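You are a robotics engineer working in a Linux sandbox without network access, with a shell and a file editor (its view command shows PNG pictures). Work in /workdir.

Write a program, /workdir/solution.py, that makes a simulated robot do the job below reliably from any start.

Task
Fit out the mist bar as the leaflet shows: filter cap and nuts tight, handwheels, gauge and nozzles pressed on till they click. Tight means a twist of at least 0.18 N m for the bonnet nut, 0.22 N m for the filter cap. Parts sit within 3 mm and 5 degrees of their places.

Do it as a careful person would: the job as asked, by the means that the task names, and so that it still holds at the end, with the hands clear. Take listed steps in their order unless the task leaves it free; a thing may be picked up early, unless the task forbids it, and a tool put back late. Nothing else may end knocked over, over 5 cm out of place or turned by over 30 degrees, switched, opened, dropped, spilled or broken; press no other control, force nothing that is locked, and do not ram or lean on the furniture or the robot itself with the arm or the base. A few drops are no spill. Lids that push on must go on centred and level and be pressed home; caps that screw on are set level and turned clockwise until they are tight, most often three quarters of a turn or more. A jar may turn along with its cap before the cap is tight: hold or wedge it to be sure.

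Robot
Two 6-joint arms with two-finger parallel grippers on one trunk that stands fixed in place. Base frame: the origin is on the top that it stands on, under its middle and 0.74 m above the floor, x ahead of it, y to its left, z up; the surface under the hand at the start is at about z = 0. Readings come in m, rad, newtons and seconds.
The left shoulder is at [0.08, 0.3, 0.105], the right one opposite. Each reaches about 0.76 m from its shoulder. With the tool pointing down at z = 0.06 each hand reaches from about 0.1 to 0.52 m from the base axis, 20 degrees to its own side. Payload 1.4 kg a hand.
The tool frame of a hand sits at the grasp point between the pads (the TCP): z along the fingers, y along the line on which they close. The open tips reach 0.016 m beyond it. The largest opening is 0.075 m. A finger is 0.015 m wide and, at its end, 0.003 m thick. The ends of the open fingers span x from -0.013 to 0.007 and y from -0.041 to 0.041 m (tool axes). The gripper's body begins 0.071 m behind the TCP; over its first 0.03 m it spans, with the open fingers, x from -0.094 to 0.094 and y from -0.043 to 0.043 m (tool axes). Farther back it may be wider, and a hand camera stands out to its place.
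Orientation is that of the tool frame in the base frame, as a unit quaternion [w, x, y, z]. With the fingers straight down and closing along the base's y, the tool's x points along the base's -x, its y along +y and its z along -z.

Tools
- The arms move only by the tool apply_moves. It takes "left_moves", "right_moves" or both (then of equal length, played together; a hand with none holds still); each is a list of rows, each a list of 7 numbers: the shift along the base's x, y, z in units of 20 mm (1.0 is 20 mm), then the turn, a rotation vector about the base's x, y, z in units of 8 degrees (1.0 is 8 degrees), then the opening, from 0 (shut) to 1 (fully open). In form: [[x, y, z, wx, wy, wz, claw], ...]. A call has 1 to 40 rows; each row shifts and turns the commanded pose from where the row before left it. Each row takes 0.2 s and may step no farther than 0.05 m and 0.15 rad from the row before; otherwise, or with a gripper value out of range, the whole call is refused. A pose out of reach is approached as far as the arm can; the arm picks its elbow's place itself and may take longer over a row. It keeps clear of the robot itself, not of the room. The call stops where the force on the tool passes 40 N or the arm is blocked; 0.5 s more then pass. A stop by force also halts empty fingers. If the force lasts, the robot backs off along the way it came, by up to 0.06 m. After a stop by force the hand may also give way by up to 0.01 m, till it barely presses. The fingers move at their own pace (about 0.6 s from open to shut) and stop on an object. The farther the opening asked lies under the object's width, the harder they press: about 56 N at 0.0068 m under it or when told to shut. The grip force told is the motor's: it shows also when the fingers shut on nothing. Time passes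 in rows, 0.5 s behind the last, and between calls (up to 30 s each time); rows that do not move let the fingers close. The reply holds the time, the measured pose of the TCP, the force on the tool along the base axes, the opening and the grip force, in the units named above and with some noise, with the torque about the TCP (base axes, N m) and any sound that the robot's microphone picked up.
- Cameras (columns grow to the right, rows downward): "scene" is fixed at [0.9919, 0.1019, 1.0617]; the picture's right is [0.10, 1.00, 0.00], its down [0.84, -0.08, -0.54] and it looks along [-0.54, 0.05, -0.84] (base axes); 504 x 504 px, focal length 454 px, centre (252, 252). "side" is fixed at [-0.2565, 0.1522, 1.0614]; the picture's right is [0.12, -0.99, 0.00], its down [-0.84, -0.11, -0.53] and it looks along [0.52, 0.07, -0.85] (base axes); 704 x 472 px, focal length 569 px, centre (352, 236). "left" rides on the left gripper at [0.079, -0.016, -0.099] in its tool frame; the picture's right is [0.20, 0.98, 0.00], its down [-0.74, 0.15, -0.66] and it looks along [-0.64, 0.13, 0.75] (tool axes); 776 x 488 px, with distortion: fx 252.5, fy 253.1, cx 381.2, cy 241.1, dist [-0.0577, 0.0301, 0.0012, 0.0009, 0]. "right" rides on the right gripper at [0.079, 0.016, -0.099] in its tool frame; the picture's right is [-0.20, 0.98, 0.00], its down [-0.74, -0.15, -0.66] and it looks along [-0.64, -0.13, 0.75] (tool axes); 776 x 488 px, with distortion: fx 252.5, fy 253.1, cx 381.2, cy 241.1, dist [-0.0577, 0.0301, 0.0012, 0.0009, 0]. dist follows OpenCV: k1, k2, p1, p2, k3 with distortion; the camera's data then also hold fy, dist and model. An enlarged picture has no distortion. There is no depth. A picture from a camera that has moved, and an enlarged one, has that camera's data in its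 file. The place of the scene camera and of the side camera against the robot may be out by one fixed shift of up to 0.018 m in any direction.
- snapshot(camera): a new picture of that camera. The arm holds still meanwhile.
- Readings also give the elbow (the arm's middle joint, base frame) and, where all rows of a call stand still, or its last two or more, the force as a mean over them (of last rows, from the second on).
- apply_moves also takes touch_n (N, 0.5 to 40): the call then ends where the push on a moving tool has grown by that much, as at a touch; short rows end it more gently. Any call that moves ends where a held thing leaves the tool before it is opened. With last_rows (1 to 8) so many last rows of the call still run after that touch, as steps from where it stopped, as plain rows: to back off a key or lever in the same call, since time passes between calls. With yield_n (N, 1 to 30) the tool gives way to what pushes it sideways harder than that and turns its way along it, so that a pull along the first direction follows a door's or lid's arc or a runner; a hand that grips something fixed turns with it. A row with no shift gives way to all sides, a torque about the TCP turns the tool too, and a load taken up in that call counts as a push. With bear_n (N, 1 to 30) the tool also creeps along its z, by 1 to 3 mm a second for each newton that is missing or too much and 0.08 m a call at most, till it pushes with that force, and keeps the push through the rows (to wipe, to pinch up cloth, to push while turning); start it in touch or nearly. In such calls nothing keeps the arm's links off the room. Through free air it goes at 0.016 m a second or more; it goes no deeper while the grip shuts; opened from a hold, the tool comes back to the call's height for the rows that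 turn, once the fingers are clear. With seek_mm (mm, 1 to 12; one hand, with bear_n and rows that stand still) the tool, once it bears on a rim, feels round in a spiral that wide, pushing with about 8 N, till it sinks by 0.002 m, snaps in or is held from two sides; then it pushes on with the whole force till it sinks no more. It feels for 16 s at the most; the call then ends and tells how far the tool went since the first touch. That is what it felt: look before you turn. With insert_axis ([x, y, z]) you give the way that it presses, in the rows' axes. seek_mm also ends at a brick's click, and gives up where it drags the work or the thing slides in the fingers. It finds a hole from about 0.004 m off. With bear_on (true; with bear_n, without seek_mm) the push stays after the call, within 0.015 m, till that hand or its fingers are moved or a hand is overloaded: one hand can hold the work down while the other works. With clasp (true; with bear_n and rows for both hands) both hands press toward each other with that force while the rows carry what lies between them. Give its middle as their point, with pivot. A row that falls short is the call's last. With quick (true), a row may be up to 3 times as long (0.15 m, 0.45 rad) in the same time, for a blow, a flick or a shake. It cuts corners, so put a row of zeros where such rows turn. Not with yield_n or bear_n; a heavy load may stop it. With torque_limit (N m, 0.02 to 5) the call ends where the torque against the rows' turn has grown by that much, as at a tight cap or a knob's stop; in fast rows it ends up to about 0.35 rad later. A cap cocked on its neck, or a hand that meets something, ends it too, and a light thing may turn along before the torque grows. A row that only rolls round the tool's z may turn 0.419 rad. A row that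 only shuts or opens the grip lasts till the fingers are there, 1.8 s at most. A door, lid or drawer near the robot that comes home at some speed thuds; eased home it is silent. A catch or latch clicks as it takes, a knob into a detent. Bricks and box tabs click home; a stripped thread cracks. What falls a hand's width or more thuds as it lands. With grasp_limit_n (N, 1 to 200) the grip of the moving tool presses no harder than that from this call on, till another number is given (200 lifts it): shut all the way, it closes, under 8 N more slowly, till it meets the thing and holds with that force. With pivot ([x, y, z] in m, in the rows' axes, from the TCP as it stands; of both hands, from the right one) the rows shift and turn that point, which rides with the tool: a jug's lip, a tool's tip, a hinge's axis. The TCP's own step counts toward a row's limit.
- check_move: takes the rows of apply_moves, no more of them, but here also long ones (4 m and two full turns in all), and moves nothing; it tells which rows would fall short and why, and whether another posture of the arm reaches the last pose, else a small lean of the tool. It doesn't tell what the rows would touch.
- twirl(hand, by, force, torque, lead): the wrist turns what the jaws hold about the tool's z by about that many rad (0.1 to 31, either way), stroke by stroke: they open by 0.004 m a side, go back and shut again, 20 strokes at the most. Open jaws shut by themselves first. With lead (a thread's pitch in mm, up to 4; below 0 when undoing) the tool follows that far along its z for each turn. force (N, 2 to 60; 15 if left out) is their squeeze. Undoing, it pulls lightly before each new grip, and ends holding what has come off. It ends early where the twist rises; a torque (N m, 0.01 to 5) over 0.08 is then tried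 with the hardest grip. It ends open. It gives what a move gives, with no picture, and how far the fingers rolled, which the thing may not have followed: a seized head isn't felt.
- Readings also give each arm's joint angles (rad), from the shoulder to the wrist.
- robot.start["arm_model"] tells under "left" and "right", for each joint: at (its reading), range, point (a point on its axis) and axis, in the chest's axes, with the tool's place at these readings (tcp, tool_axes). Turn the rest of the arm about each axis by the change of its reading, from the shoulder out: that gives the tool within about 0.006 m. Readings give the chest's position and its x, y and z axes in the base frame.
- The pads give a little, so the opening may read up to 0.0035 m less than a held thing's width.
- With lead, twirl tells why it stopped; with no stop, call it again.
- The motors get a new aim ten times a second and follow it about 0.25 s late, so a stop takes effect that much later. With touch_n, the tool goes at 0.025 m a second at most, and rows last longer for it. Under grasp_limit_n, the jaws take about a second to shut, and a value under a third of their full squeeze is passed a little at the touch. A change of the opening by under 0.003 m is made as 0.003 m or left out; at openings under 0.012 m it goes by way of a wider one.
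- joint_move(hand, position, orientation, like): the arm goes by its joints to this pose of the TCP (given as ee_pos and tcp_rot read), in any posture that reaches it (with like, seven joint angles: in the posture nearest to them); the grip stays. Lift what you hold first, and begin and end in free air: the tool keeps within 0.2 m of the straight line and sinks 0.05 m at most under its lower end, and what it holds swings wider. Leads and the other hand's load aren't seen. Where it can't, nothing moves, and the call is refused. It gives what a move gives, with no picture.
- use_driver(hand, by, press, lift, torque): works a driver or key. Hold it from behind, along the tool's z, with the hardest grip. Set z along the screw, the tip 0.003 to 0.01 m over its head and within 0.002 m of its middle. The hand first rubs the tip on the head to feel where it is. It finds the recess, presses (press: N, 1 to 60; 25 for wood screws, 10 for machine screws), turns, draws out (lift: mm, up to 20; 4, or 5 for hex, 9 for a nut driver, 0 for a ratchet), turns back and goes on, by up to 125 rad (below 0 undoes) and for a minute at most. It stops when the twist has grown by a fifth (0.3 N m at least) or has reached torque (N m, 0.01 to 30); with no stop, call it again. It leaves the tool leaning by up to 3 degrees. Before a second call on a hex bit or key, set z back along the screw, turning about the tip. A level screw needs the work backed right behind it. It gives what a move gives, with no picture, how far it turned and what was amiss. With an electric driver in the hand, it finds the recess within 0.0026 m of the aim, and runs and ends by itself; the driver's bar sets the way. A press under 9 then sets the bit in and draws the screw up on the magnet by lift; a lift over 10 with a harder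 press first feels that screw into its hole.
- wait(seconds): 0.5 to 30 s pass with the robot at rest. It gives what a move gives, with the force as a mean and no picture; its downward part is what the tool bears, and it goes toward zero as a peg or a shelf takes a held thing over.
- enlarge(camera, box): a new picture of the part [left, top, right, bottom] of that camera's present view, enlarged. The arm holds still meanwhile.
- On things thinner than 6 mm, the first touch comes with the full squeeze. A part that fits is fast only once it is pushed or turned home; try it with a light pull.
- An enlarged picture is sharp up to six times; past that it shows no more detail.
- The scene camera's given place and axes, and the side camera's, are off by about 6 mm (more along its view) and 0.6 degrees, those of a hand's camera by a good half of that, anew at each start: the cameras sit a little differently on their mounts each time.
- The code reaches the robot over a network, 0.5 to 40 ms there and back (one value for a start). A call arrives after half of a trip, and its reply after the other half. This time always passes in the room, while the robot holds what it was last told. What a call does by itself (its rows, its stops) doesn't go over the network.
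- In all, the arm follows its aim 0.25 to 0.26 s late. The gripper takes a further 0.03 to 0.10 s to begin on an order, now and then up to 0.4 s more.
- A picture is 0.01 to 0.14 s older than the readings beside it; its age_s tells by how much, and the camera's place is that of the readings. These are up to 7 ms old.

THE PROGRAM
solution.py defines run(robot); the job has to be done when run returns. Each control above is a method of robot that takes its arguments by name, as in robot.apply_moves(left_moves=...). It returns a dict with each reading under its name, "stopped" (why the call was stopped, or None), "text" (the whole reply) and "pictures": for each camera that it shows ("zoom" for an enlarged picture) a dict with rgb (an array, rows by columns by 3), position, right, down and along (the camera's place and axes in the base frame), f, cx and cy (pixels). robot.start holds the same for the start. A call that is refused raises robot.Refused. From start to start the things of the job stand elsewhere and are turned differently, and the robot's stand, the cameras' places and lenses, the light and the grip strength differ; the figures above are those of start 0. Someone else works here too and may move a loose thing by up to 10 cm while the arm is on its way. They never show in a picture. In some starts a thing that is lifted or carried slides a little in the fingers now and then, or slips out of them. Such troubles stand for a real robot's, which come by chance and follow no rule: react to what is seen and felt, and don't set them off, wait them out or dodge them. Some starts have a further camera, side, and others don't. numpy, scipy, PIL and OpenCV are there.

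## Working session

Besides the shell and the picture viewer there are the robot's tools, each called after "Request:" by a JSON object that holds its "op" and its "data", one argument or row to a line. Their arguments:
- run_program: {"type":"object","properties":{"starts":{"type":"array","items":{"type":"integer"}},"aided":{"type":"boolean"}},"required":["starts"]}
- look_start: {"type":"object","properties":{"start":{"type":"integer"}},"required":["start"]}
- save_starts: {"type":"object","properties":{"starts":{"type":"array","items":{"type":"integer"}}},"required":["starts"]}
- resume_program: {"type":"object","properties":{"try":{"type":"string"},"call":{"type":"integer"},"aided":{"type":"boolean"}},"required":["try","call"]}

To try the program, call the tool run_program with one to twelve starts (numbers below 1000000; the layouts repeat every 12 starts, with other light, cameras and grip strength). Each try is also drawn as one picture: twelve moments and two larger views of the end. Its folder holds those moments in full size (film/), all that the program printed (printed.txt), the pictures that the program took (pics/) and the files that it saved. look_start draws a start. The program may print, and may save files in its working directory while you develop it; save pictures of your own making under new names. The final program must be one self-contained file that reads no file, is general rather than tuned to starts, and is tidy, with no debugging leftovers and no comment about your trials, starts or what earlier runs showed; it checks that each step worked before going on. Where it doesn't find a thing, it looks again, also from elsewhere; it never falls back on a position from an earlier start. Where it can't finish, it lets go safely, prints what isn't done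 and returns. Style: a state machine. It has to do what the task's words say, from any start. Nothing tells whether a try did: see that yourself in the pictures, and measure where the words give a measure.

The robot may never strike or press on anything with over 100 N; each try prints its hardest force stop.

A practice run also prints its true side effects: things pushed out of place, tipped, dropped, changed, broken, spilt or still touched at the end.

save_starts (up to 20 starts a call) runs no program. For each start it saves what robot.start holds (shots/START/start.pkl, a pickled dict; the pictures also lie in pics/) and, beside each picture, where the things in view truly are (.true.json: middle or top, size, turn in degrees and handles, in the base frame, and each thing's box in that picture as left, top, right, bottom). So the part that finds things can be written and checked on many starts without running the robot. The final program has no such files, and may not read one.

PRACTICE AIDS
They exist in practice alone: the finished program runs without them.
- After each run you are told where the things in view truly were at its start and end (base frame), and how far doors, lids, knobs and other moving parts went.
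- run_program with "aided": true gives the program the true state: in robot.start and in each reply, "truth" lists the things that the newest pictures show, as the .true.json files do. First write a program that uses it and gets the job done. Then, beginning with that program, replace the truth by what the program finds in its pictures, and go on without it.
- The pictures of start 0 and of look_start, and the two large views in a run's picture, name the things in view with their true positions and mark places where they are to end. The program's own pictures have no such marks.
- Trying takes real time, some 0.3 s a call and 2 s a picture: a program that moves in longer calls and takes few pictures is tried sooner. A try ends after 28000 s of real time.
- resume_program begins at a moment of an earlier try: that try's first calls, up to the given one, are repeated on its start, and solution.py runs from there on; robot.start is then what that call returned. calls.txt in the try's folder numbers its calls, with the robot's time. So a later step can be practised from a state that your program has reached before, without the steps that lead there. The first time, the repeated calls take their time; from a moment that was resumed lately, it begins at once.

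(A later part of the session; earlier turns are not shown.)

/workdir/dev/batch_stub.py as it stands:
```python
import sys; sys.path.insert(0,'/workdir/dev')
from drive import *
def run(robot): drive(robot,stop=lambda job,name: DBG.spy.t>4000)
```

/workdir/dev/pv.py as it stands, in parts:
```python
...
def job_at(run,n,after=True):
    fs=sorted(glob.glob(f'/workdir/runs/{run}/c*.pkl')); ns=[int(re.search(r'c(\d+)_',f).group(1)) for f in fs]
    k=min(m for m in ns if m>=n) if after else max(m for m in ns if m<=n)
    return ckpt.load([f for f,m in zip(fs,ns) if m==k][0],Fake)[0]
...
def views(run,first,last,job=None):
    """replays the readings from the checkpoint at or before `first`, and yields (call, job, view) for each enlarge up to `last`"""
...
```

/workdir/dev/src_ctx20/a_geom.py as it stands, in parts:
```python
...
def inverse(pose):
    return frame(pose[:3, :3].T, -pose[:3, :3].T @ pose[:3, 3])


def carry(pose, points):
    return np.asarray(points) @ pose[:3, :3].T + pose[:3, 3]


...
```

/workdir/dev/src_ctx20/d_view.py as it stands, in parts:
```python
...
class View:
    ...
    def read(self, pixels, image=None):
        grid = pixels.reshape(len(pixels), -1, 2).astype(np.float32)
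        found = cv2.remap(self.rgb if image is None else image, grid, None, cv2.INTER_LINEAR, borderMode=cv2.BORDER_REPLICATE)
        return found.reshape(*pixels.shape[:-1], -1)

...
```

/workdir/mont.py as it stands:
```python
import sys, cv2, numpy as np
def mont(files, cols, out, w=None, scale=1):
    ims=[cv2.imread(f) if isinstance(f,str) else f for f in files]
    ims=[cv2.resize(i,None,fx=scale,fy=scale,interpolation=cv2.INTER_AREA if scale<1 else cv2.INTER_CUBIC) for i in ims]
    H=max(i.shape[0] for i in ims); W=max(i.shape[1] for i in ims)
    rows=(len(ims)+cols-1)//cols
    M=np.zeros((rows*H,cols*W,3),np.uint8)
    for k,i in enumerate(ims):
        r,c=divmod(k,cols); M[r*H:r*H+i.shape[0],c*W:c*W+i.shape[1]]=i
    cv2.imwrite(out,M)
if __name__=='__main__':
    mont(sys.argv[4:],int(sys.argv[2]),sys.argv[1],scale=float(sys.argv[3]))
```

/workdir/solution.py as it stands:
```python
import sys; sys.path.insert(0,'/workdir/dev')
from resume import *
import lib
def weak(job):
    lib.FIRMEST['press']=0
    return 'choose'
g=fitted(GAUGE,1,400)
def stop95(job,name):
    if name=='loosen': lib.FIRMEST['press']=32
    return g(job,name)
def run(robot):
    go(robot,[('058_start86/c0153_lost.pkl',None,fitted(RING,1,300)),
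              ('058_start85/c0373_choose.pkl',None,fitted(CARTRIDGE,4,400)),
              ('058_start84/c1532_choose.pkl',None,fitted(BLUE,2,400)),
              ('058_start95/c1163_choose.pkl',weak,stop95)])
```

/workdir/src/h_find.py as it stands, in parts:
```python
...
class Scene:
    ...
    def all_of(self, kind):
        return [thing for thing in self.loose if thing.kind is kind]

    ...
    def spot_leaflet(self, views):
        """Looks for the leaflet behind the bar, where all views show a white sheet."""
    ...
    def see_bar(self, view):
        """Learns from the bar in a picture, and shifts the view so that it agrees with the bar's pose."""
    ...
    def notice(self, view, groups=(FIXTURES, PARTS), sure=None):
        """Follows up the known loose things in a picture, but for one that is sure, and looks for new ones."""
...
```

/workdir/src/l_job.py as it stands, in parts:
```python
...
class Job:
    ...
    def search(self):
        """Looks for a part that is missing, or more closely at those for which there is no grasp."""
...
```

```bash
cd /workdir/dev && python - <<'E'
import sys; sys.argv=['x']
from pv import *
run='045_start38'; txt=open(f'/workdir/runs/{run}/log.txt',errors='replace').read()
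last=int(re.search(r'(\d+) t\d+ bar views',txt).group(1)); job=job_at(run,last); sc=job.scene; vs=[]
for n,_,v in views(run,5,last,job):
    if not 2.95<v.zoom<3.15: sc.see_bar(v); vs.append(v)
sc.loose=[]; sc.spot_leaflet(vs)
for groups in ((FIXTURES,), (FIXTURES, PARTS)):
    for v in vs: sc.see_bar(v); sc.notice(v,groups)
for t in sc.all_of(NUT): print((carry(inverse(sc.bar),t.middle)*1e3).round(),(t.middle*1e3).round(),t.sightings,round(t.blur*1e3,1))
E
cd .. && cp dev/batch_stub.py solution.py && cp -r src dev/src_run63
```

```text
[-222.   36.    8.] [639. 389.   8.] 9 2.6
[102. 117.   8.] [469. 101.   8.] 10 2.4
[   4. -178.    8.] [328. 379.   8.] 2 3.1
[-271.   51.    8.] [684. 413.   8.] 5 5.5
[461. 248.   8.] [ 309. -246.    8.] 0 5.0
[ 255. -221.    8.] [121. 231.   8.] 0 3.4
[-295.   23.    8.] [681. 450.   8.] 0 6.5
```

Request:
{"op": "run_program", "data": {
  "starts": [96,97,98,99,100,101,102,103,104,105,106,107],
  "aided": true
}}

```text
start 96: the program ran to its end; ended at 2651 s after 1376 calls; force stops 0; side effects: none; picture: runs/063_start96/film.png
truly, at the start (base frame, m): valve cartridge middle [0.51, 0.036, 0.029], turned -9.0 degrees; valve cartridge middle [0.272, 0.087, 0.029], turned 44.0 degrees; valve cartridge middle [0.351, -0.147, 0.029], turned -65.0 degrees; valve cartridge middle [0.368, -0.069, 0.029], turned 32.0 degrees; filter screen middle [0.367, 0.513, 0.031], turned -134.0 degrees; sealing ring middle [0.75, 0.312, 0.031], turned -146.0 degrees; bonnet nut middle [0.292, 0.164, 0.008], turned -31.0 degrees; red handwheel middle [0.285, 0.283, 0.008], turned 165.0 degrees; blue mist nozzle middle [0.189, 0.042, 0.009], turned 128.0 degrees; bonnet nut middle [0.221, 0.127, 0.008], turned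 142.0 degrees; red handwheel middle [0.522, 0.398, 0.008], turned 20.0 degrees; orange mist nozzle middle [0.415, -0.02, 0.009], turned -139.0 degrees; bonnet nut middle [0.155, -0.032, 0.008], turned -79.0 degrees; red handwheel middle [0.428, 0.277, 0.008], turned 141.0 degrees; orange mist nozzle middle [0.22, -0.012, 0.009], turned -20.0 degrees; bonnet nut middle [0.136, 0.209, 0.008], turned 161.0 degrees
truly, at the end (base frame, m): valve cartridge middle [0.318, 0.036, 0.069], turned 60.0 degrees; valve cartridge middle [0.418, 0.135, 0.069], turned 5.0 degrees; valve cartridge middle [0.368, 0.085, 0.069], turned -115.0 degrees; valve cartridge middle [0.467, 0.184, 0.069], turned 59.0 degrees; filter screen middle [0.564, 0.28, 0.071], turned -153.0 degrees; sealing ring middle [0.562, 0.279, 0.069], turned 176.0 degrees; bonnet nut middle [0.467, 0.184, 0.065], turned -57.0 degrees; red handwheel middle [0.368, 0.085, 0.096], turned 115.0 degrees; blue mist nozzle middle [0.513, 0.138, 0.075], turned 179.0 degrees; bonnet nut middle [0.368, 0.085, 0.065], turned 105.0 degrees; red handwheel middle [0.318, 0.036, 0.096], turned 100.0 degrees; orange mist nozzle middle [0.414, 0.038, 0.075], turned -152.0 degrees; bonnet nut middle [0.417, 0.134, 0.065], turned 57.0 degrees; red handwheel middle [0.467, 0.184, 0.096], turned -159.0 degrees; orange mist nozzle middle [0.464, 0.088, 0.075], turned 94.0 degrees; bonnet nut middle [0.318, 0.035, 0.065], turned 175.0 degrees
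All parts are fitted.

start 97: the program ran to its end; ended at 2557 s after 1345 calls; force stops 0; side effects: none; picture: runs/063_start97/film.png
truly, at the start (base frame, m): valve cartridge middle [0.2, -0.006, 0.029], turned -45.0 degrees; valve cartridge middle [0.048, 0.174, 0.029], turned 9.0 degrees; valve cartridge middle [0.561, -0.036, 0.029], turned 59.0 degrees; valve cartridge middle [0.462, 0.116, 0.029], turned 135.0 degrees; filter screen middle [0.453, 0.348, 0.031], turned -111.0 degrees; sealing ring middle [0.364, 0.656, 0.031], turned -108.0 degrees; bonnet nut middle [0.107, 0.502, 0.008], turned -53.0 degrees; red handwheel middle [0.152, 0.436, 0.008], turned -156.0 degrees; blue mist nozzle middle [0.432, 0.266, 0.009], turned 8.0 degrees; bonnet nut middle [0.154, 0.345, 0.008], turned 50.0 degrees; red handwheel middle [0.433, 0.192, 0.008], turned 68.0 degrees; orange mist nozzle middle [0.349, -0.174, 0.009], turned -1.0 degrees; bonnet nut middle [0.19, 0.06, 0.008], turned -3.0 degrees; red handwheel middle [0.143, 0.269, 0.008], turned 159.0 degrees; orange mist nozzle middle [0.485, -0.005, 0.009], turned -147.0 degrees; bonnet nut middle [0.219, 0.204, 0.008], turned -130.0 degrees
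truly, at the end (base frame, m): valve cartridge middle [0.3, 0.15, 0.069], turned 55.0 degrees; valve cartridge middle [0.299, 0.29, 0.069], turned -150.0 degrees; valve cartridge middle [0.3, 0.36, 0.069], turned 118.0 degrees; valve cartridge middle [0.299, 0.22, 0.069], turned -146.0 degrees; filter screen middle [0.3, 0.496, 0.071], turned -149.0 degrees; sealing ring middle [0.3, 0.496, 0.069], turned -173.0 degrees; bonnet nut middle [0.3, 0.22, 0.065], turned -28.0 degrees; red handwheel middle [0.299, 0.29, 0.096], turned 164.0 degrees; blue mist nozzle middle [0.366, 0.36, 0.075], turned 127.0 degrees; bonnet nut middle [0.3, 0.36, 0.065], turned 61.0 degrees; red handwheel middle [0.3, 0.36, 0.096], turned -133.0 degrees; orange mist nozzle middle [0.366, 0.22, 0.075], turned -160.0 degrees; bonnet nut middle [0.3, 0.15, 0.065], turned -131.0 degrees; red handwheel middle [0.299, 0.22, 0.096], turned 49.0 degrees; orange mist nozzle middle [0.366, 0.29, 0.075], turned 161.0 degrees; bonnet nut middle [0.3, 0.29, 0.065], turned -119.0 degrees
All parts are fitted.

start 98: the program ran to its end; ended at 2605 s after 1391 calls; force stops 0; side effects: none; picture: runs/063_start98/film.png
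truly, at the start (base frame, m): valve cartridge middle [0.284, 0.063, 0.029], turned -126.0 degrees; valve cartridge middle [0.319, 0.256, 0.029], turned 96.0 degrees; valve cartridge middle [0.162, 0.28, 0.029], turned -30.0 degrees; valve cartridge middle [0.335, -0.136, 0.029], turned 169.0 degrees; filter screen middle [0.408, 0.315, 0.031], turned 56.0 degrees; sealing ring middle [0.799, 0.322, 0.031], turned -110.0 degrees; bonnet nut middle [0.478, 0.099, 0.008], turned 24.0 degrees; red handwheel middle [0.223, 0.31, 0.008], turned -119.0 degrees; blue mist nozzle middle [0.208, 0.2, 0.009], turned -161.0 degrees; bonnet nut middle [0.339, 0.377, 0.008], turned 104.0 degrees; red handwheel middle [0.526, 0.422, 0.008], turned 2.0 degrees; orange mist nozzle middle [0.138, 0.074, 0.009], turned -78.0 degrees; bonnet nut middle [0.133, 0.228, 0.008], turned -44.0 degrees; red handwheel middle [0.441, 0.507, 0.008], turned -172.0 degrees; orange mist nozzle middle [0.236, 0.094, 0.009], turned 88.0 degrees; bonnet nut middle [0.316, -0.247, 0.008], turned 138.0 degrees
truly, at the end (base frame, m): valve cartridge middle [0.417, 0.205, 0.07], turned 63.0 degrees; valve cartridge middle [0.467, 0.255, 0.069], turned 145.0 degrees; valve cartridge middle [0.367, 0.156, 0.069], turned -11.0 degrees; valve cartridge middle [0.318, 0.107, 0.069], turned -131.0 degrees; filter screen middle [0.563, 0.35, 0.071], turned -25.0 degrees; sealing ring middle [0.562, 0.35, 0.069], turned 50.0 degrees; bonnet nut middle [0.417, 0.205, 0.065], turned 72.0 degrees; red handwheel middle [0.467, 0.255, 0.096], turned -169.0 degrees; blue mist nozzle middle [0.365, 0.059, 0.075], turned -78.0 degrees; bonnet nut middle [0.467, 0.255, 0.065], turned 15.0 degrees; red handwheel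 middle [0.367, 0.156, 0.096], turned -17.0 degrees; orange mist nozzle middle [0.414, 0.109, 0.076], turned 26.0 degrees; bonnet nut middle [0.368, 0.156, 0.065], turned 30.0 degrees; red handwheel middle [0.417, 0.205, 0.096], turned -82.0 degrees; orange mist nozzle middle [0.464, 0.159, 0.075], turned -10.0 degrees; bonnet nut middle [0.318, 0.106, 0.065], turned -167.0 degrees
All parts are fitted.

start 99: the program ran to its end; ended at 2608 s after 1403 calls; force stops 0; side effects: none; picture: runs/063_start99/film.png
truly, at the start (base frame, m): valve cartridge middle [0.494, -0.529, 0.029], turned 173.0 degrees; valve cartridge middle [0.34, -0.651, 0.029], turned 0.0 degrees; valve cartridge middle [0.314, -0.561, 0.029], turned -149.0 degrees; valve cartridge middle [0.25, -0.559, 0.029], turned -121.0 degrees; filter screen middle [0.571, -0.01, 0.031], turned 50.0 degrees; sealing ring middle [0.433, -0.03, 0.031], turned -88.0 degrees; bonnet nut middle [0.348, -0.049, 0.008], turned -43.0 degrees; red handwheel middle [0.11, -0.456, 0.008], turned 112.0 degrees; blue mist nozzle middle [0.278, -0.413, 0.014], turned -180.0 degrees; bonnet nut middle [0.122, -0.169, 0.008], turned -6.0 degrees; red handwheel middle [0.148, -0.039, 0.008], turned -177.0 degrees; orange mist nozzle middle [0.467, -0.401, 0.009], turned 25.0 degrees; bonnet nut middle [0.274, -0.634, 0.008], turned 93.0 degrees; red handwheel middle [0.242, -0.271, 0.008], turned 74.0 degrees; orange mist nozzle middle [0.133, -0.583, 0.009], turned -20.0 degrees; bonnet nut middle [0.566, -0.681, 0.008], turned -5.0 degrees
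truly, at the end (base frame, m): valve cartridge middle [0.35, -0.29, 0.069], turned 91.0 degrees; valve cartridge middle [0.35, -0.43, 0.069], turned 120.0 degrees; valve cartridge middle [0.35, -0.5, 0.069], turned -10.0 degrees; valve cartridge middle [0.35, -0.36, 0.069], turned -122.0 degrees; filter screen middle [0.349, -0.155, 0.071], turned 20.0 degrees; sealing ring middle [0.351, -0.156, 0.069], turned -30.0 degrees; bonnet nut middle [0.35, -0.5, 0.065], turned -110.0 degrees; red handwheel middle [0.35, -0.5, 0.096], turned -118.0 degrees; blue mist nozzle middle [0.416, -0.5, 0.075], turned 85.0 degrees; bonnet nut middle [0.35, -0.43, 0.065], turned -34.0 degrees; red handwheel middle [0.35, -0.36, 0.096], turned 112.0 degrees; orange mist nozzle middle [0.416, -0.36, 0.075], turned -172.0 degrees; bonnet nut middle [0.35, -0.36, 0.065], turned 107.0 degrees; red handwheel middle [0.35, -0.29, 0.096], turned -35.0 degrees; orange mist nozzle middle [0.416, -0.43, 0.075], turned -148.0 degrees; bonnet nut middle [0.35, -0.29, 0.065], turned 97.0 degrees
All parts are fitted.

start 100: the program ran to its end; ended at 2520 s after 1339 calls; force stops 0; side effects: none; picture: runs/063_start100/film.png
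truly, at the start (base frame, m): valve cartridge middle [0.202, -0.336, 0.029], turned 117.0 degrees; valve cartridge middle [0.501, -0.397, 0.029], turned -178.0 degrees; valve cartridge middle [0.535, -0.657, 0.029], turned 101.0 degrees; valve cartridge middle [0.301, -0.402, 0.029], turned 169.0 degrees; filter screen middle [0.413, 0.181, 0.031], turned 62.0 degrees; sealing ring middle [0.489, 0.089, 0.031], turned -86.0 degrees; bonnet nut middle [0.143, -0.137, 0.008], turned 55.0 degrees; red handwheel middle [0.393, 0.063, 0.008], turned -86.0 degrees; blue mist nozzle middle [0.506, -0.546, 0.009], turned -3.0 degrees; bonnet nut middle [0.494, -0.301, 0.008], turned 102.0 degrees; red handwheel middle [0.252, -0.146, 0.008], turned -125.0 degrees; orange mist nozzle middle [0.546, -0.707, 0.009], turned 1.0 degrees; bonnet nut middle [0.126, -0.425, 0.008], turned -139.0 degrees; red handwheel middle [0.135, 0.032, 0.008], turned 37.0 degrees; orange mist nozzle middle [0.546, -0.538, 0.009], turned 85.0 degrees; bonnet nut middle [0.266, -0.531, 0.008], turned -1.0 degrees
truly, at the end (base frame, m): valve cartridge middle [0.35, -0.19, 0.069], turned -24.0 degrees; valve cartridge middle [0.35, -0.26, 0.069], turned -99.0 degrees; valve cartridge middle [0.35, -0.33, 0.069], turned 179.0 degrees; valve cartridge middle [0.35, -0.4, 0.069], turned 0.0 degrees; filter screen middle [0.35, -0.054, 0.071], turned -69.0 degrees; sealing ring middle [0.35, -0.056, 0.069], turned -83.0 degrees; bonnet nut middle [0.35, -0.26, 0.065], turned 68.0 degrees; red handwheel middle [0.35, -0.4, 0.096], turned 42.0 degrees; blue mist nozzle middle [0.417, -0.189, 0.075], turned -122.0 degrees; bonnet nut middle [0.35, -0.19, 0.065], turned 124.0 degrees; red handwheel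 middle [0.35, -0.33, 0.096], turned 156.0 degrees; orange mist nozzle middle [0.416, -0.26, 0.075], turned -141.0 degrees; bonnet nut middle [0.35, -0.33, 0.065], turned -45.0 degrees; red handwheel middle [0.35, -0.19, 0.096], turned 78.0 degrees; orange mist nozzle middle [0.416, -0.33, 0.075], turned -159.0 degrees; bonnet nut middle [0.35, -0.4, 0.065], turned -120.0 degrees
Not done: gauge

start 101: the program ran to its end; ended at 2641 s after 1401 calls; force stops 0; side effects: none; picture: runs/063_start101/film.png
truly, at the start (base frame, m): valve cartridge middle [0.827, -0.26, 0.029], turned -66.0 degrees; valve cartridge middle [0.784, -0.233, 0.029], turned -40.0 degrees; valve cartridge middle [0.622, -0.259, 0.029], turned 180.0 degrees; valve cartridge middle [0.58, -0.438, 0.029], turned -50.0 degrees; filter screen middle [0.364, 0.257, 0.031], turned 72.0 degrees; sealing ring middle [0.175, 0.059, 0.031], turned -45.0 degrees; bonnet nut middle [0.31, -0.515, 0.008], turned 113.0 degrees; red handwheel middle [0.204, -0.199, 0.008], turned 28.0 degrees; blue mist nozzle middle [0.397, -0.565, 0.009], turned -48.0 degrees; bonnet nut middle [0.364, -0.368, 0.008], turned 94.0 degrees; red handwheel middle [0.341, -0.277, 0.008], turned -55.0 degrees; orange mist nozzle middle [0.75, -0.285, 0.009], turned -4.0 degrees; bonnet nut middle [0.405, -0.311, 0.008], turned 47.0 degrees; red handwheel middle [0.261, -0.239, 0.008], turned -106.0 degrees; orange mist nozzle middle [0.652, -0.519, 0.009], turned 55.0 degrees; bonnet nut middle [0.42, -0.471, 0.008], turned 13.0 degrees
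truly, at the end (base frame, m): valve cartridge middle [0.382, -0.17, 0.069], turned -33.0 degrees; valve cartridge middle [0.431, -0.219, 0.069], turned -108.0 degrees; valve cartridge middle [0.48, -0.269, 0.069], turned -101.0 degrees; valve cartridge middle [0.53, -0.318, 0.069], turned -61.0 degrees; filter screen middle [0.286, -0.075, 0.071], turned 53.0 degrees; sealing ring middle [0.287, -0.074, 0.069], turned 18.0 degrees; bonnet nut middle [0.53, -0.318, 0.065], turned -176.0 degrees; red handwheel middle [0.382, -0.17, 0.096], turned 147.0 degrees; blue mist nozzle middle [0.577, -0.272, 0.075], turned -170.0 degrees; bonnet nut middle [0.431, -0.219, 0.065], turned 77.0 degrees; red handwheel middle [0.53, -0.318, 0.096], turned -85.0 degrees; orange mist nozzle middle [0.528, -0.222, 0.075], turned 144.0 degrees; bonnet nut middle [0.382, -0.17, 0.065], turned -80.0 degrees; red handwheel middle [0.431, -0.219, 0.096], turned -165.0 degrees; orange mist nozzle middle [0.478, -0.172, 0.075], turned -134.0 degrees; bonnet nut middle [0.481, -0.269, 0.065], turned 45.0 degrees
All parts are fitted.

start 102: the program ran to its end; ended at 2454 s after 1289 calls; force stops 0; side effects: none; picture: runs/063_start102/film.png
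truly, at the start (base frame, m): valve cartridge middle [0.599, -0.626, 0.029], turned -43.0 degrees; valve cartridge middle [0.284, -0.382, 0.029], turned -150.0 degrees; valve cartridge middle [0.33, -0.638, 0.029], turned 156.0 degrees; valve cartridge middle [0.484, -0.582, 0.029], turned -95.0 degrees; filter screen middle [0.513, -0.147, 0.031], turned -178.0 degrees; sealing ring middle [0.459, 0.061, 0.031], turned -103.0 degrees; red handwheel middle [0.143, -0.08, 0.008], turned -80.0 degrees; blue mist nozzle middle [0.139, -0.43, 0.009], turned -106.0 degrees; bonnet nut middle [0.204, -0.087, 0.008], turned -101.0 degrees; red handwheel middle [0.261, -0.189, 0.008], turned 118.0 degrees; orange mist nozzle middle [0.577, -0.509, 0.009], turned 42.0 degrees; bonnet nut middle [0.257, -0.462, 0.008], turned 171.0 degrees; red handwheel middle [0.184, -0.204, 0.008], turned -121.0 degrees; orange mist nozzle middle [0.463, -0.364, 0.009], turned -81.0 degrees; bonnet nut middle [0.214, -0.549, 0.008], turned -21.0 degrees; red handwheel middle [0.202, 0.04, 0.008], turned 84.0 degrees
truly, at the end (base frame, m): valve cartridge middle [0.35, -0.33, 0.069], turned -73.0 degrees; valve cartridge middle [0.35, -0.19, 0.069], turned -40.0 degrees; valve cartridge middle [0.35, -0.4, 0.069], turned 5.0 degrees; valve cartridge middle [0.35, -0.26, 0.069], turned -27.0 degrees; filter screen middle [0.35, -0.056, 0.071], turned 170.0 degrees; sealing ring middle [0.35, -0.054, 0.069], turned -144.0 degrees; bonnet nut middle [0.35, -0.26, 0.065], turned -99.0 degrees; red handwheel middle [0.35, -0.26, 0.096], turned 80.0 degrees; blue mist nozzle middle [0.416, -0.189, 0.075], turned -80.0 degrees; bonnet nut middle [0.35, -0.19, 0.065], turned -149.0 degrees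; red handwheel middle [0.35, -0.4, 0.096], turned 128.0 degrees; orange mist nozzle middle [0.416, -0.26, 0.075], turned -139.0 degrees; bonnet nut middle [0.35, -0.4, 0.065], turned 22.0 degrees; red handwheel middle [0.35, -0.33, 0.096], turned 9.0 degrees; orange mist nozzle middle [0.416, -0.33, 0.076], turned -122.0 degrees; bonnet nut middle [0.35, -0.33, 0.065], turned 92.0 degrees
All parts are fitted.

start 103: the program ran to its end; ended at 2722 s after 1514 calls; force stops 0; side effects: none; picture: runs/063_start103/film.png
truly, at the start (base frame, m): valve cartridge middle [0.101, -0.128, 0.029], turned -15.0 degrees; valve cartridge middle [0.154, 0.329, 0.029], turned 69.0 degrees; valve cartridge middle [0.193, -0.214, 0.029], turned -123.0 degrees; valve cartridge middle [0.071, 0.05, 0.029], turned 124.0 degrees; filter screen middle [0.618, 0.424, 0.031], turned -125.0 degrees; sealing ring middle [0.759, 0.355, 0.031], turned -121.0 degrees; bonnet nut middle [0.29, 0.309, 0.008], turned -180.0 degrees; red handwheel middle [0.377, 0.292, 0.008], turned -45.0 degrees; blue mist nozzle middle [0.262, 0.088, 0.009], turned -128.0 degrees; bonnet nut middle [0.367, 0.387, 0.008], turned 121.0 degrees; red handwheel middle [0.485, 0.459, 0.008], turned -150.0 degrees; orange mist nozzle middle [0.386, -0.136, 0.009], turned 38.0 degrees; bonnet nut middle [0.163, 0.17, 0.008], turned 61.0 degrees; red handwheel middle [0.418, 0.344, 0.008], turned -175.0 degrees; orange mist nozzle middle [0.327, -0.131, 0.009], turned -177.0 degrees; bonnet nut middle [0.165, 0.253, 0.008], turned 30.0 degrees
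truly, at the end (base frame, m): valve cartridge middle [0.467, 0.255, 0.069], turned 154.0 degrees; valve cartridge middle [0.417, 0.205, 0.069], turned -102.0 degrees; valve cartridge middle [0.318, 0.106, 0.069], turned -104.0 degrees; valve cartridge middle [0.368, 0.155, 0.07], turned -155.0 degrees; filter screen middle [0.563, 0.35, 0.071], turned -128.0 degrees; sealing ring middle [0.562, 0.351, 0.069], turned -43.0 degrees; bonnet nut middle [0.467, 0.255, 0.065], turned -159.0 degrees; red handwheel middle [0.417, 0.205, 0.096], turned 156.0 degrees; blue mist nozzle middle [0.366, 0.06, 0.075], turned 155.0 degrees; bonnet nut middle [0.417, 0.205, 0.065], turned -7.0 degrees; red handwheel middle [0.467, 0.255, 0.096], turned -159.0 degrees; orange mist nozzle middle [0.414, 0.109, 0.075], turned -9.0 degrees; bonnet nut middle [0.368, 0.156, 0.065], turned 144.0 degrees; red handwheel middle [0.368, 0.155, 0.096], turned -104.0 degrees; orange mist nozzle middle [0.464, 0.158, 0.075], turned 52.0 degrees; bonnet nut middle [0.318, 0.106, 0.065], turned 41.0 degrees
All parts are fitted.

start 104: the program ran to its end; ended at 2577 s after 1396 calls; force stops 0; side effects: none; picture: runs/063_start104/film.png
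truly, at the start (base frame, m): valve cartridge middle [0.222, -0.463, 0.029], turned 147.0 degrees; valve cartridge middle [0.096, -0.535, 0.029], turned 169.0 degrees; valve cartridge middle [0.26, -0.598, 0.029], turned -17.0 degrees; valve cartridge middle [0.444, -0.808, 0.029], turned 102.0 degrees; filter screen middle [0.472, -0.162, 0.031], turned 75.0 degrees; sealing ring middle [0.424, -0.023, 0.031], turned -98.0 degrees; bonnet nut middle [0.273, -0.335, 0.008], turned -163.0 degrees; red handwheel middle [0.15, 0.012, 0.008], turned 20.0 degrees; blue mist nozzle middle [0.478, -0.469, 0.009], turned -60.0 degrees; bonnet nut middle [0.177, -0.358, 0.008], turned -7.0 degrees; red handwheel middle [0.487, -0.244, 0.008], turned 141.0 degrees; orange mist nozzle middle [0.495, -0.737, 0.009], turned -95.0 degrees; bonnet nut middle [0.568, -0.614, 0.008], turned -163.0 degrees; red handwheel middle [0.298, 0.086, 0.008], turned 86.0 degrees; orange mist nozzle middle [0.584, -0.718, 0.009], turned 173.0 degrees; bonnet nut middle [0.167, -0.58, 0.008], turned 122.0 degrees
truly, at the end (base frame, m): valve cartridge middle [0.349, -0.36, 0.069], turned -53.0 degrees; valve cartridge middle [0.35, -0.5, 0.069], turned 68.0 degrees; valve cartridge middle [0.35, -0.43, 0.069], turned 143.0 degrees; valve cartridge middle [0.35, -0.29, 0.069], turned 132.0 degrees; filter screen middle [0.349, -0.154, 0.071], turned 97.0 degrees; sealing ring middle [0.351, -0.156, 0.069], turned -109.0 degrees; bonnet nut middle [0.35, -0.5, 0.065], turned 32.0 degrees; red handwheel middle [0.35, -0.5, 0.096], turned -121.0 degrees; blue mist nozzle middle [0.417, -0.289, 0.075], turned -116.0 degrees; bonnet nut middle [0.35, -0.36, 0.065], turned 136.0 degrees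; red handwheel middle [0.349, -0.36, 0.096], turned 62.0 degrees; orange mist nozzle middle [0.416, -0.43, 0.075], turned 171.0 degrees; bonnet nut middle [0.35, -0.29, 0.065], turned -94.0 degrees; red handwheel middle [0.35, -0.43, 0.096], turned 37.0 degrees; orange mist nozzle middle [0.416, -0.36, 0.075], turned 147.0 degrees; bonnet nut middle [0.35, -0.43, 0.065], turned 166.0 degrees
All parts are fitted.

start 105: the program ran to its end; ended at 2613 s after 1384 calls; force stops 0; side effects: none; picture: runs/063_start105/film.png
truly, at the start (base frame, m): valve cartridge middle [0.384, -0.153, 0.029], turned -43.0 degrees; valve cartridge middle [0.394, 0.234, 0.029], turned 125.0 degrees; valve cartridge middle [0.082, 0.158, 0.029], turned -159.0 degrees; valve cartridge middle [0.365, -0.301, 0.029], turned 148.0 degrees; filter screen middle [0.558, 0.094, 0.031], turned 51.0 degrees; sealing ring middle [0.798, 0.234, 0.031], turned -120.0 degrees; bonnet nut middle [0.518, 0.035, 0.008], turned -80.0 degrees; red handwheel middle [0.476, 0.441, 0.008], turned -150.0 degrees; blue mist nozzle middle [0.408, -0.029, 0.009], turned -63.0 degrees; bonnet nut middle [0.417, 0.299, 0.008], turned 157.0 degrees; red handwheel middle [0.348, 0.345, 0.008], turned 79.0 degrees; orange mist nozzle middle [0.148, 0.053, 0.009], turned 142.0 degrees; bonnet nut middle [0.212, 0.102, 0.008], turned -9.0 degrees; red handwheel middle [0.324, 0.17, 0.008], turned -31.0 degrees; orange mist nozzle middle [0.231, 0.018, 0.04], turned 116.0 degrees; bonnet nut middle [0.314, 0.277, 0.008], turned 45.0 degrees
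truly, at the end (base frame, m): valve cartridge middle [0.368, 0.085, 0.069], turned -34.0 degrees; valve cartridge middle [0.417, 0.134, 0.07], turned 111.0 degrees; valve cartridge middle [0.466, 0.184, 0.069], turned 9.0 degrees; valve cartridge middle [0.318, 0.035, 0.069], turned -118.0 degrees; filter screen middle [0.562, 0.279, 0.071], turned 122.0 degrees; sealing ring middle [0.562, 0.28, 0.069], turned 170.0 degrees; bonnet nut middle [0.318, 0.035, 0.065], turned -46.0 degrees; red handwheel middle [0.368, 0.085, 0.096], turned 13.0 degrees; blue mist nozzle middle [0.366, -0.011, 0.075], turned 145.0 degrees; bonnet nut middle [0.467, 0.184, 0.065], turned -131.0 degrees; red handwheel middle [0.417, 0.134, 0.096], turned -171.0 degrees; orange mist nozzle middle [0.415, 0.038, 0.075], turned -27.0 degrees; bonnet nut middle [0.368, 0.085, 0.065], turned -165.0 degrees; red handwheel middle [0.466, 0.184, 0.096], turned -21.0 degrees; orange mist nozzle middle [0.464, 0.088, 0.075], turned -153.0 degrees; bonnet nut middle [0.417, 0.134, 0.065], turned 1.0 degrees
All parts are fitted.

start 106: the program ran to its end; ended at 2495 s after 1390 calls; force stops 1, the hardest at 79 N; side effects: none; picture: runs/063_start106/film.png
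truly, at the start (base frame, m): valve cartridge middle [0.7, -0.412, 0.029], turned 56.0 degrees; valve cartridge middle [0.752, -0.185, 0.029], turned -97.0 degrees; valve cartridge middle [0.652, -0.185, 0.029], turned 162.0 degrees; valve cartridge middle [0.526, -0.428, 0.029], turned 13.0 degrees; filter screen middle [0.226, -0.071, 0.031], turned 14.0 degrees; sealing ring middle [0.288, 0.163, 0.031], turned -32.0 degrees; bonnet nut middle [0.377, -0.192, 0.008], turned 129.0 degrees; red handwheel middle [0.222, -0.195, 0.008], turned -174.0 degrees; blue mist nozzle middle [0.575, -0.105, 0.009], turned -24.0 degrees; bonnet nut middle [0.441, -0.462, 0.008], turned 90.0 degrees; red handwheel middle [0.394, -0.349, 0.008], turned 123.0 degrees; orange mist nozzle middle [0.573, -0.479, 0.009], turned 163.0 degrees; bonnet nut middle [0.455, -0.314, 0.008], turned -30.0 degrees; red handwheel middle [0.151, -0.025, 0.008], turned -7.0 degrees; orange mist nozzle middle [0.578, -0.319, 0.009], turned -126.0 degrees; bonnet nut middle [0.285, -0.288, 0.008], turned -156.0 degrees
truly, at the end (base frame, m): valve cartridge middle [0.431, -0.149, 0.069], turned 55.0 degrees; valve cartridge middle [0.382, -0.099, 0.069], turned -127.0 degrees; valve cartridge middle [0.481, -0.198, 0.069], turned 153.0 degrees; valve cartridge middle [0.53, -0.248, 0.069], turned 77.0 degrees; filter screen middle [0.286, -0.003, 0.071], turned 24.0 degrees; sealing ring middle [0.287, -0.004, 0.069], turned -62.0 degrees; bonnet nut middle [0.382, -0.099, 0.065], turned 141.0 degrees; red handwheel middle [0.53, -0.248, 0.096], turned -146.0 degrees; blue mist nozzle middle [0.429, -0.052, 0.075], turned -100.0 degrees; bonnet nut middle [0.53, -0.247, 0.065], turned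 80.0 degrees; red handwheel middle [0.382, -0.099, 0.096], turned -127.0 degrees; orange mist nozzle middle [0.528, -0.151, 0.076], turned -117.0 degrees; bonnet nut middle [0.431, -0.148, 0.065], turned -36.0 degrees; red handwheel middle [0.431, -0.149, 0.096], turned -127.0 degrees; orange mist nozzle middle [0.478, -0.102, 0.075], turned -119.0 degrees; bonnet nut middle [0.481, -0.198, 0.065], turned -62.0 degrees
All parts are fitted.

start 107: the program ran to its end; ended at 3720 s after 2009 calls; force stops 0; side effects: none; picture: runs/063_start107/film.png
truly, at the start (base frame, m): valve cartridge middle [0.347, -0.313, 0.029], turned 34.0 degrees; valve cartridge middle [0.522, -0.421, 0.029], turned 149.0 degrees; valve cartridge middle [0.802, -0.44, 0.029], turned -35.0 degrees; valve cartridge middle [0.682, -0.376, 0.029], turned 36.0 degrees; filter screen middle [0.234, 0.168, 0.031], turned -73.0 degrees; sealing ring middle [0.186, 0.042, 0.031], turned -46.0 degrees; bonnet nut middle [0.294, -0.46, 0.008], turned 163.0 degrees; red handwheel middle [0.182, -0.299, 0.008], turned -64.0 degrees; blue mist nozzle middle [0.543, -0.333, 0.009], turned -66.0 degrees; bonnet nut middle [0.314, -0.543, 0.008], turned 20.0 degrees; red handwheel middle [0.207, -0.211, 0.008], turned 20.0 degrees; orange mist nozzle middle [0.66, -0.264, 0.009], turned -159.0 degrees; bonnet nut middle [0.297, -0.354, 0.008], turned -164.0 degrees; red handwheel middle [-0.068, -0.072, 0.008], turned -148.0 degrees; orange mist nozzle middle [0.442, -0.403, 0.009], turned -78.0 degrees; bonnet nut middle [0.463, -0.161, 0.008], turned 66.0 degrees
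truly, at the end (base frame, m): valve cartridge middle [0.46, -0.318, 0.069], turned -16.0 degrees; valve cartridge middle [0.41, -0.269, 0.069], turned 158.0 degrees; valve cartridge middle [0.311, -0.17, 0.07], turned -115.0 degrees; valve cartridge middle [0.361, -0.219, 0.069], turned 64.0 degrees; sealing ring middle [0.215, -0.074, 0.069], turned -99.0 degrees; bonnet nut middle [0.361, -0.219, 0.065], turned -23.0 degrees; red handwheel middle [0.361, -0.219, 0.096], turned -14.0 degrees; blue mist nozzle middle [0.507, -0.272, 0.075], turned -116.0 degrees; bonnet nut middle [0.46, -0.318, 0.065], turned 23.0 degrees; red handwheel middle [0.46, -0.318, 0.096], turned -180.0 degrees; orange mist nozzle middle [0.408, -0.172, 0.075], turned -134.0 degrees; bonnet nut middle [0.41, -0.269, 0.065], turned 170.0 degrees; red handwheel middle [0.41, -0.269, 0.096], turned 123.0 degrees; orange mist nozzle middle [0.457, -0.221, 0.075], turned -102.0 degrees; bonnet nut middle [0.311, -0.17, 0.065], turned 51.0 degrees; red handwheel middle [0.197, -0.227, 0.008], turned -89.0 degrees
Not done: handwheel
```

```bash
cd /workdir; ls runs/063_start100 | head -20; wc -l src/*.py
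```

```text
c0000_look_round.pkl
c0054_approach.pkl
c0054_choose.pkl
c0054_rescue.pkl
c0058_aim.pkl
c0059_look_back.pkl
c0064_choose.pkl
c0064_search.pkl
c0066_approach.pkl
c0066_choose.pkl
c0069_aim.pkl
c0070_reach.pkl
c0075_grasp.pkl
c0078_bring.pkl
c0080_align.pkl
c0081_enter.pkl
c0092_push_home.pkl
c0099_release.pkl
c0102_inspect.pkl
c0103_accept.pkl
    95 src/a_geom.py
   162 src/b_solids.py
   115 src/c_models.py
   272 src/d_view.py
    85 src/e_kin.py
    98 src/f_room.py
   331 src/g_arm.py
   451 src/h_find.py
   114 src/i_plan.py
   389 src/j_grasp.py
   118 src/k_survey.py
   667 src/l_job.py
  2897 total
```

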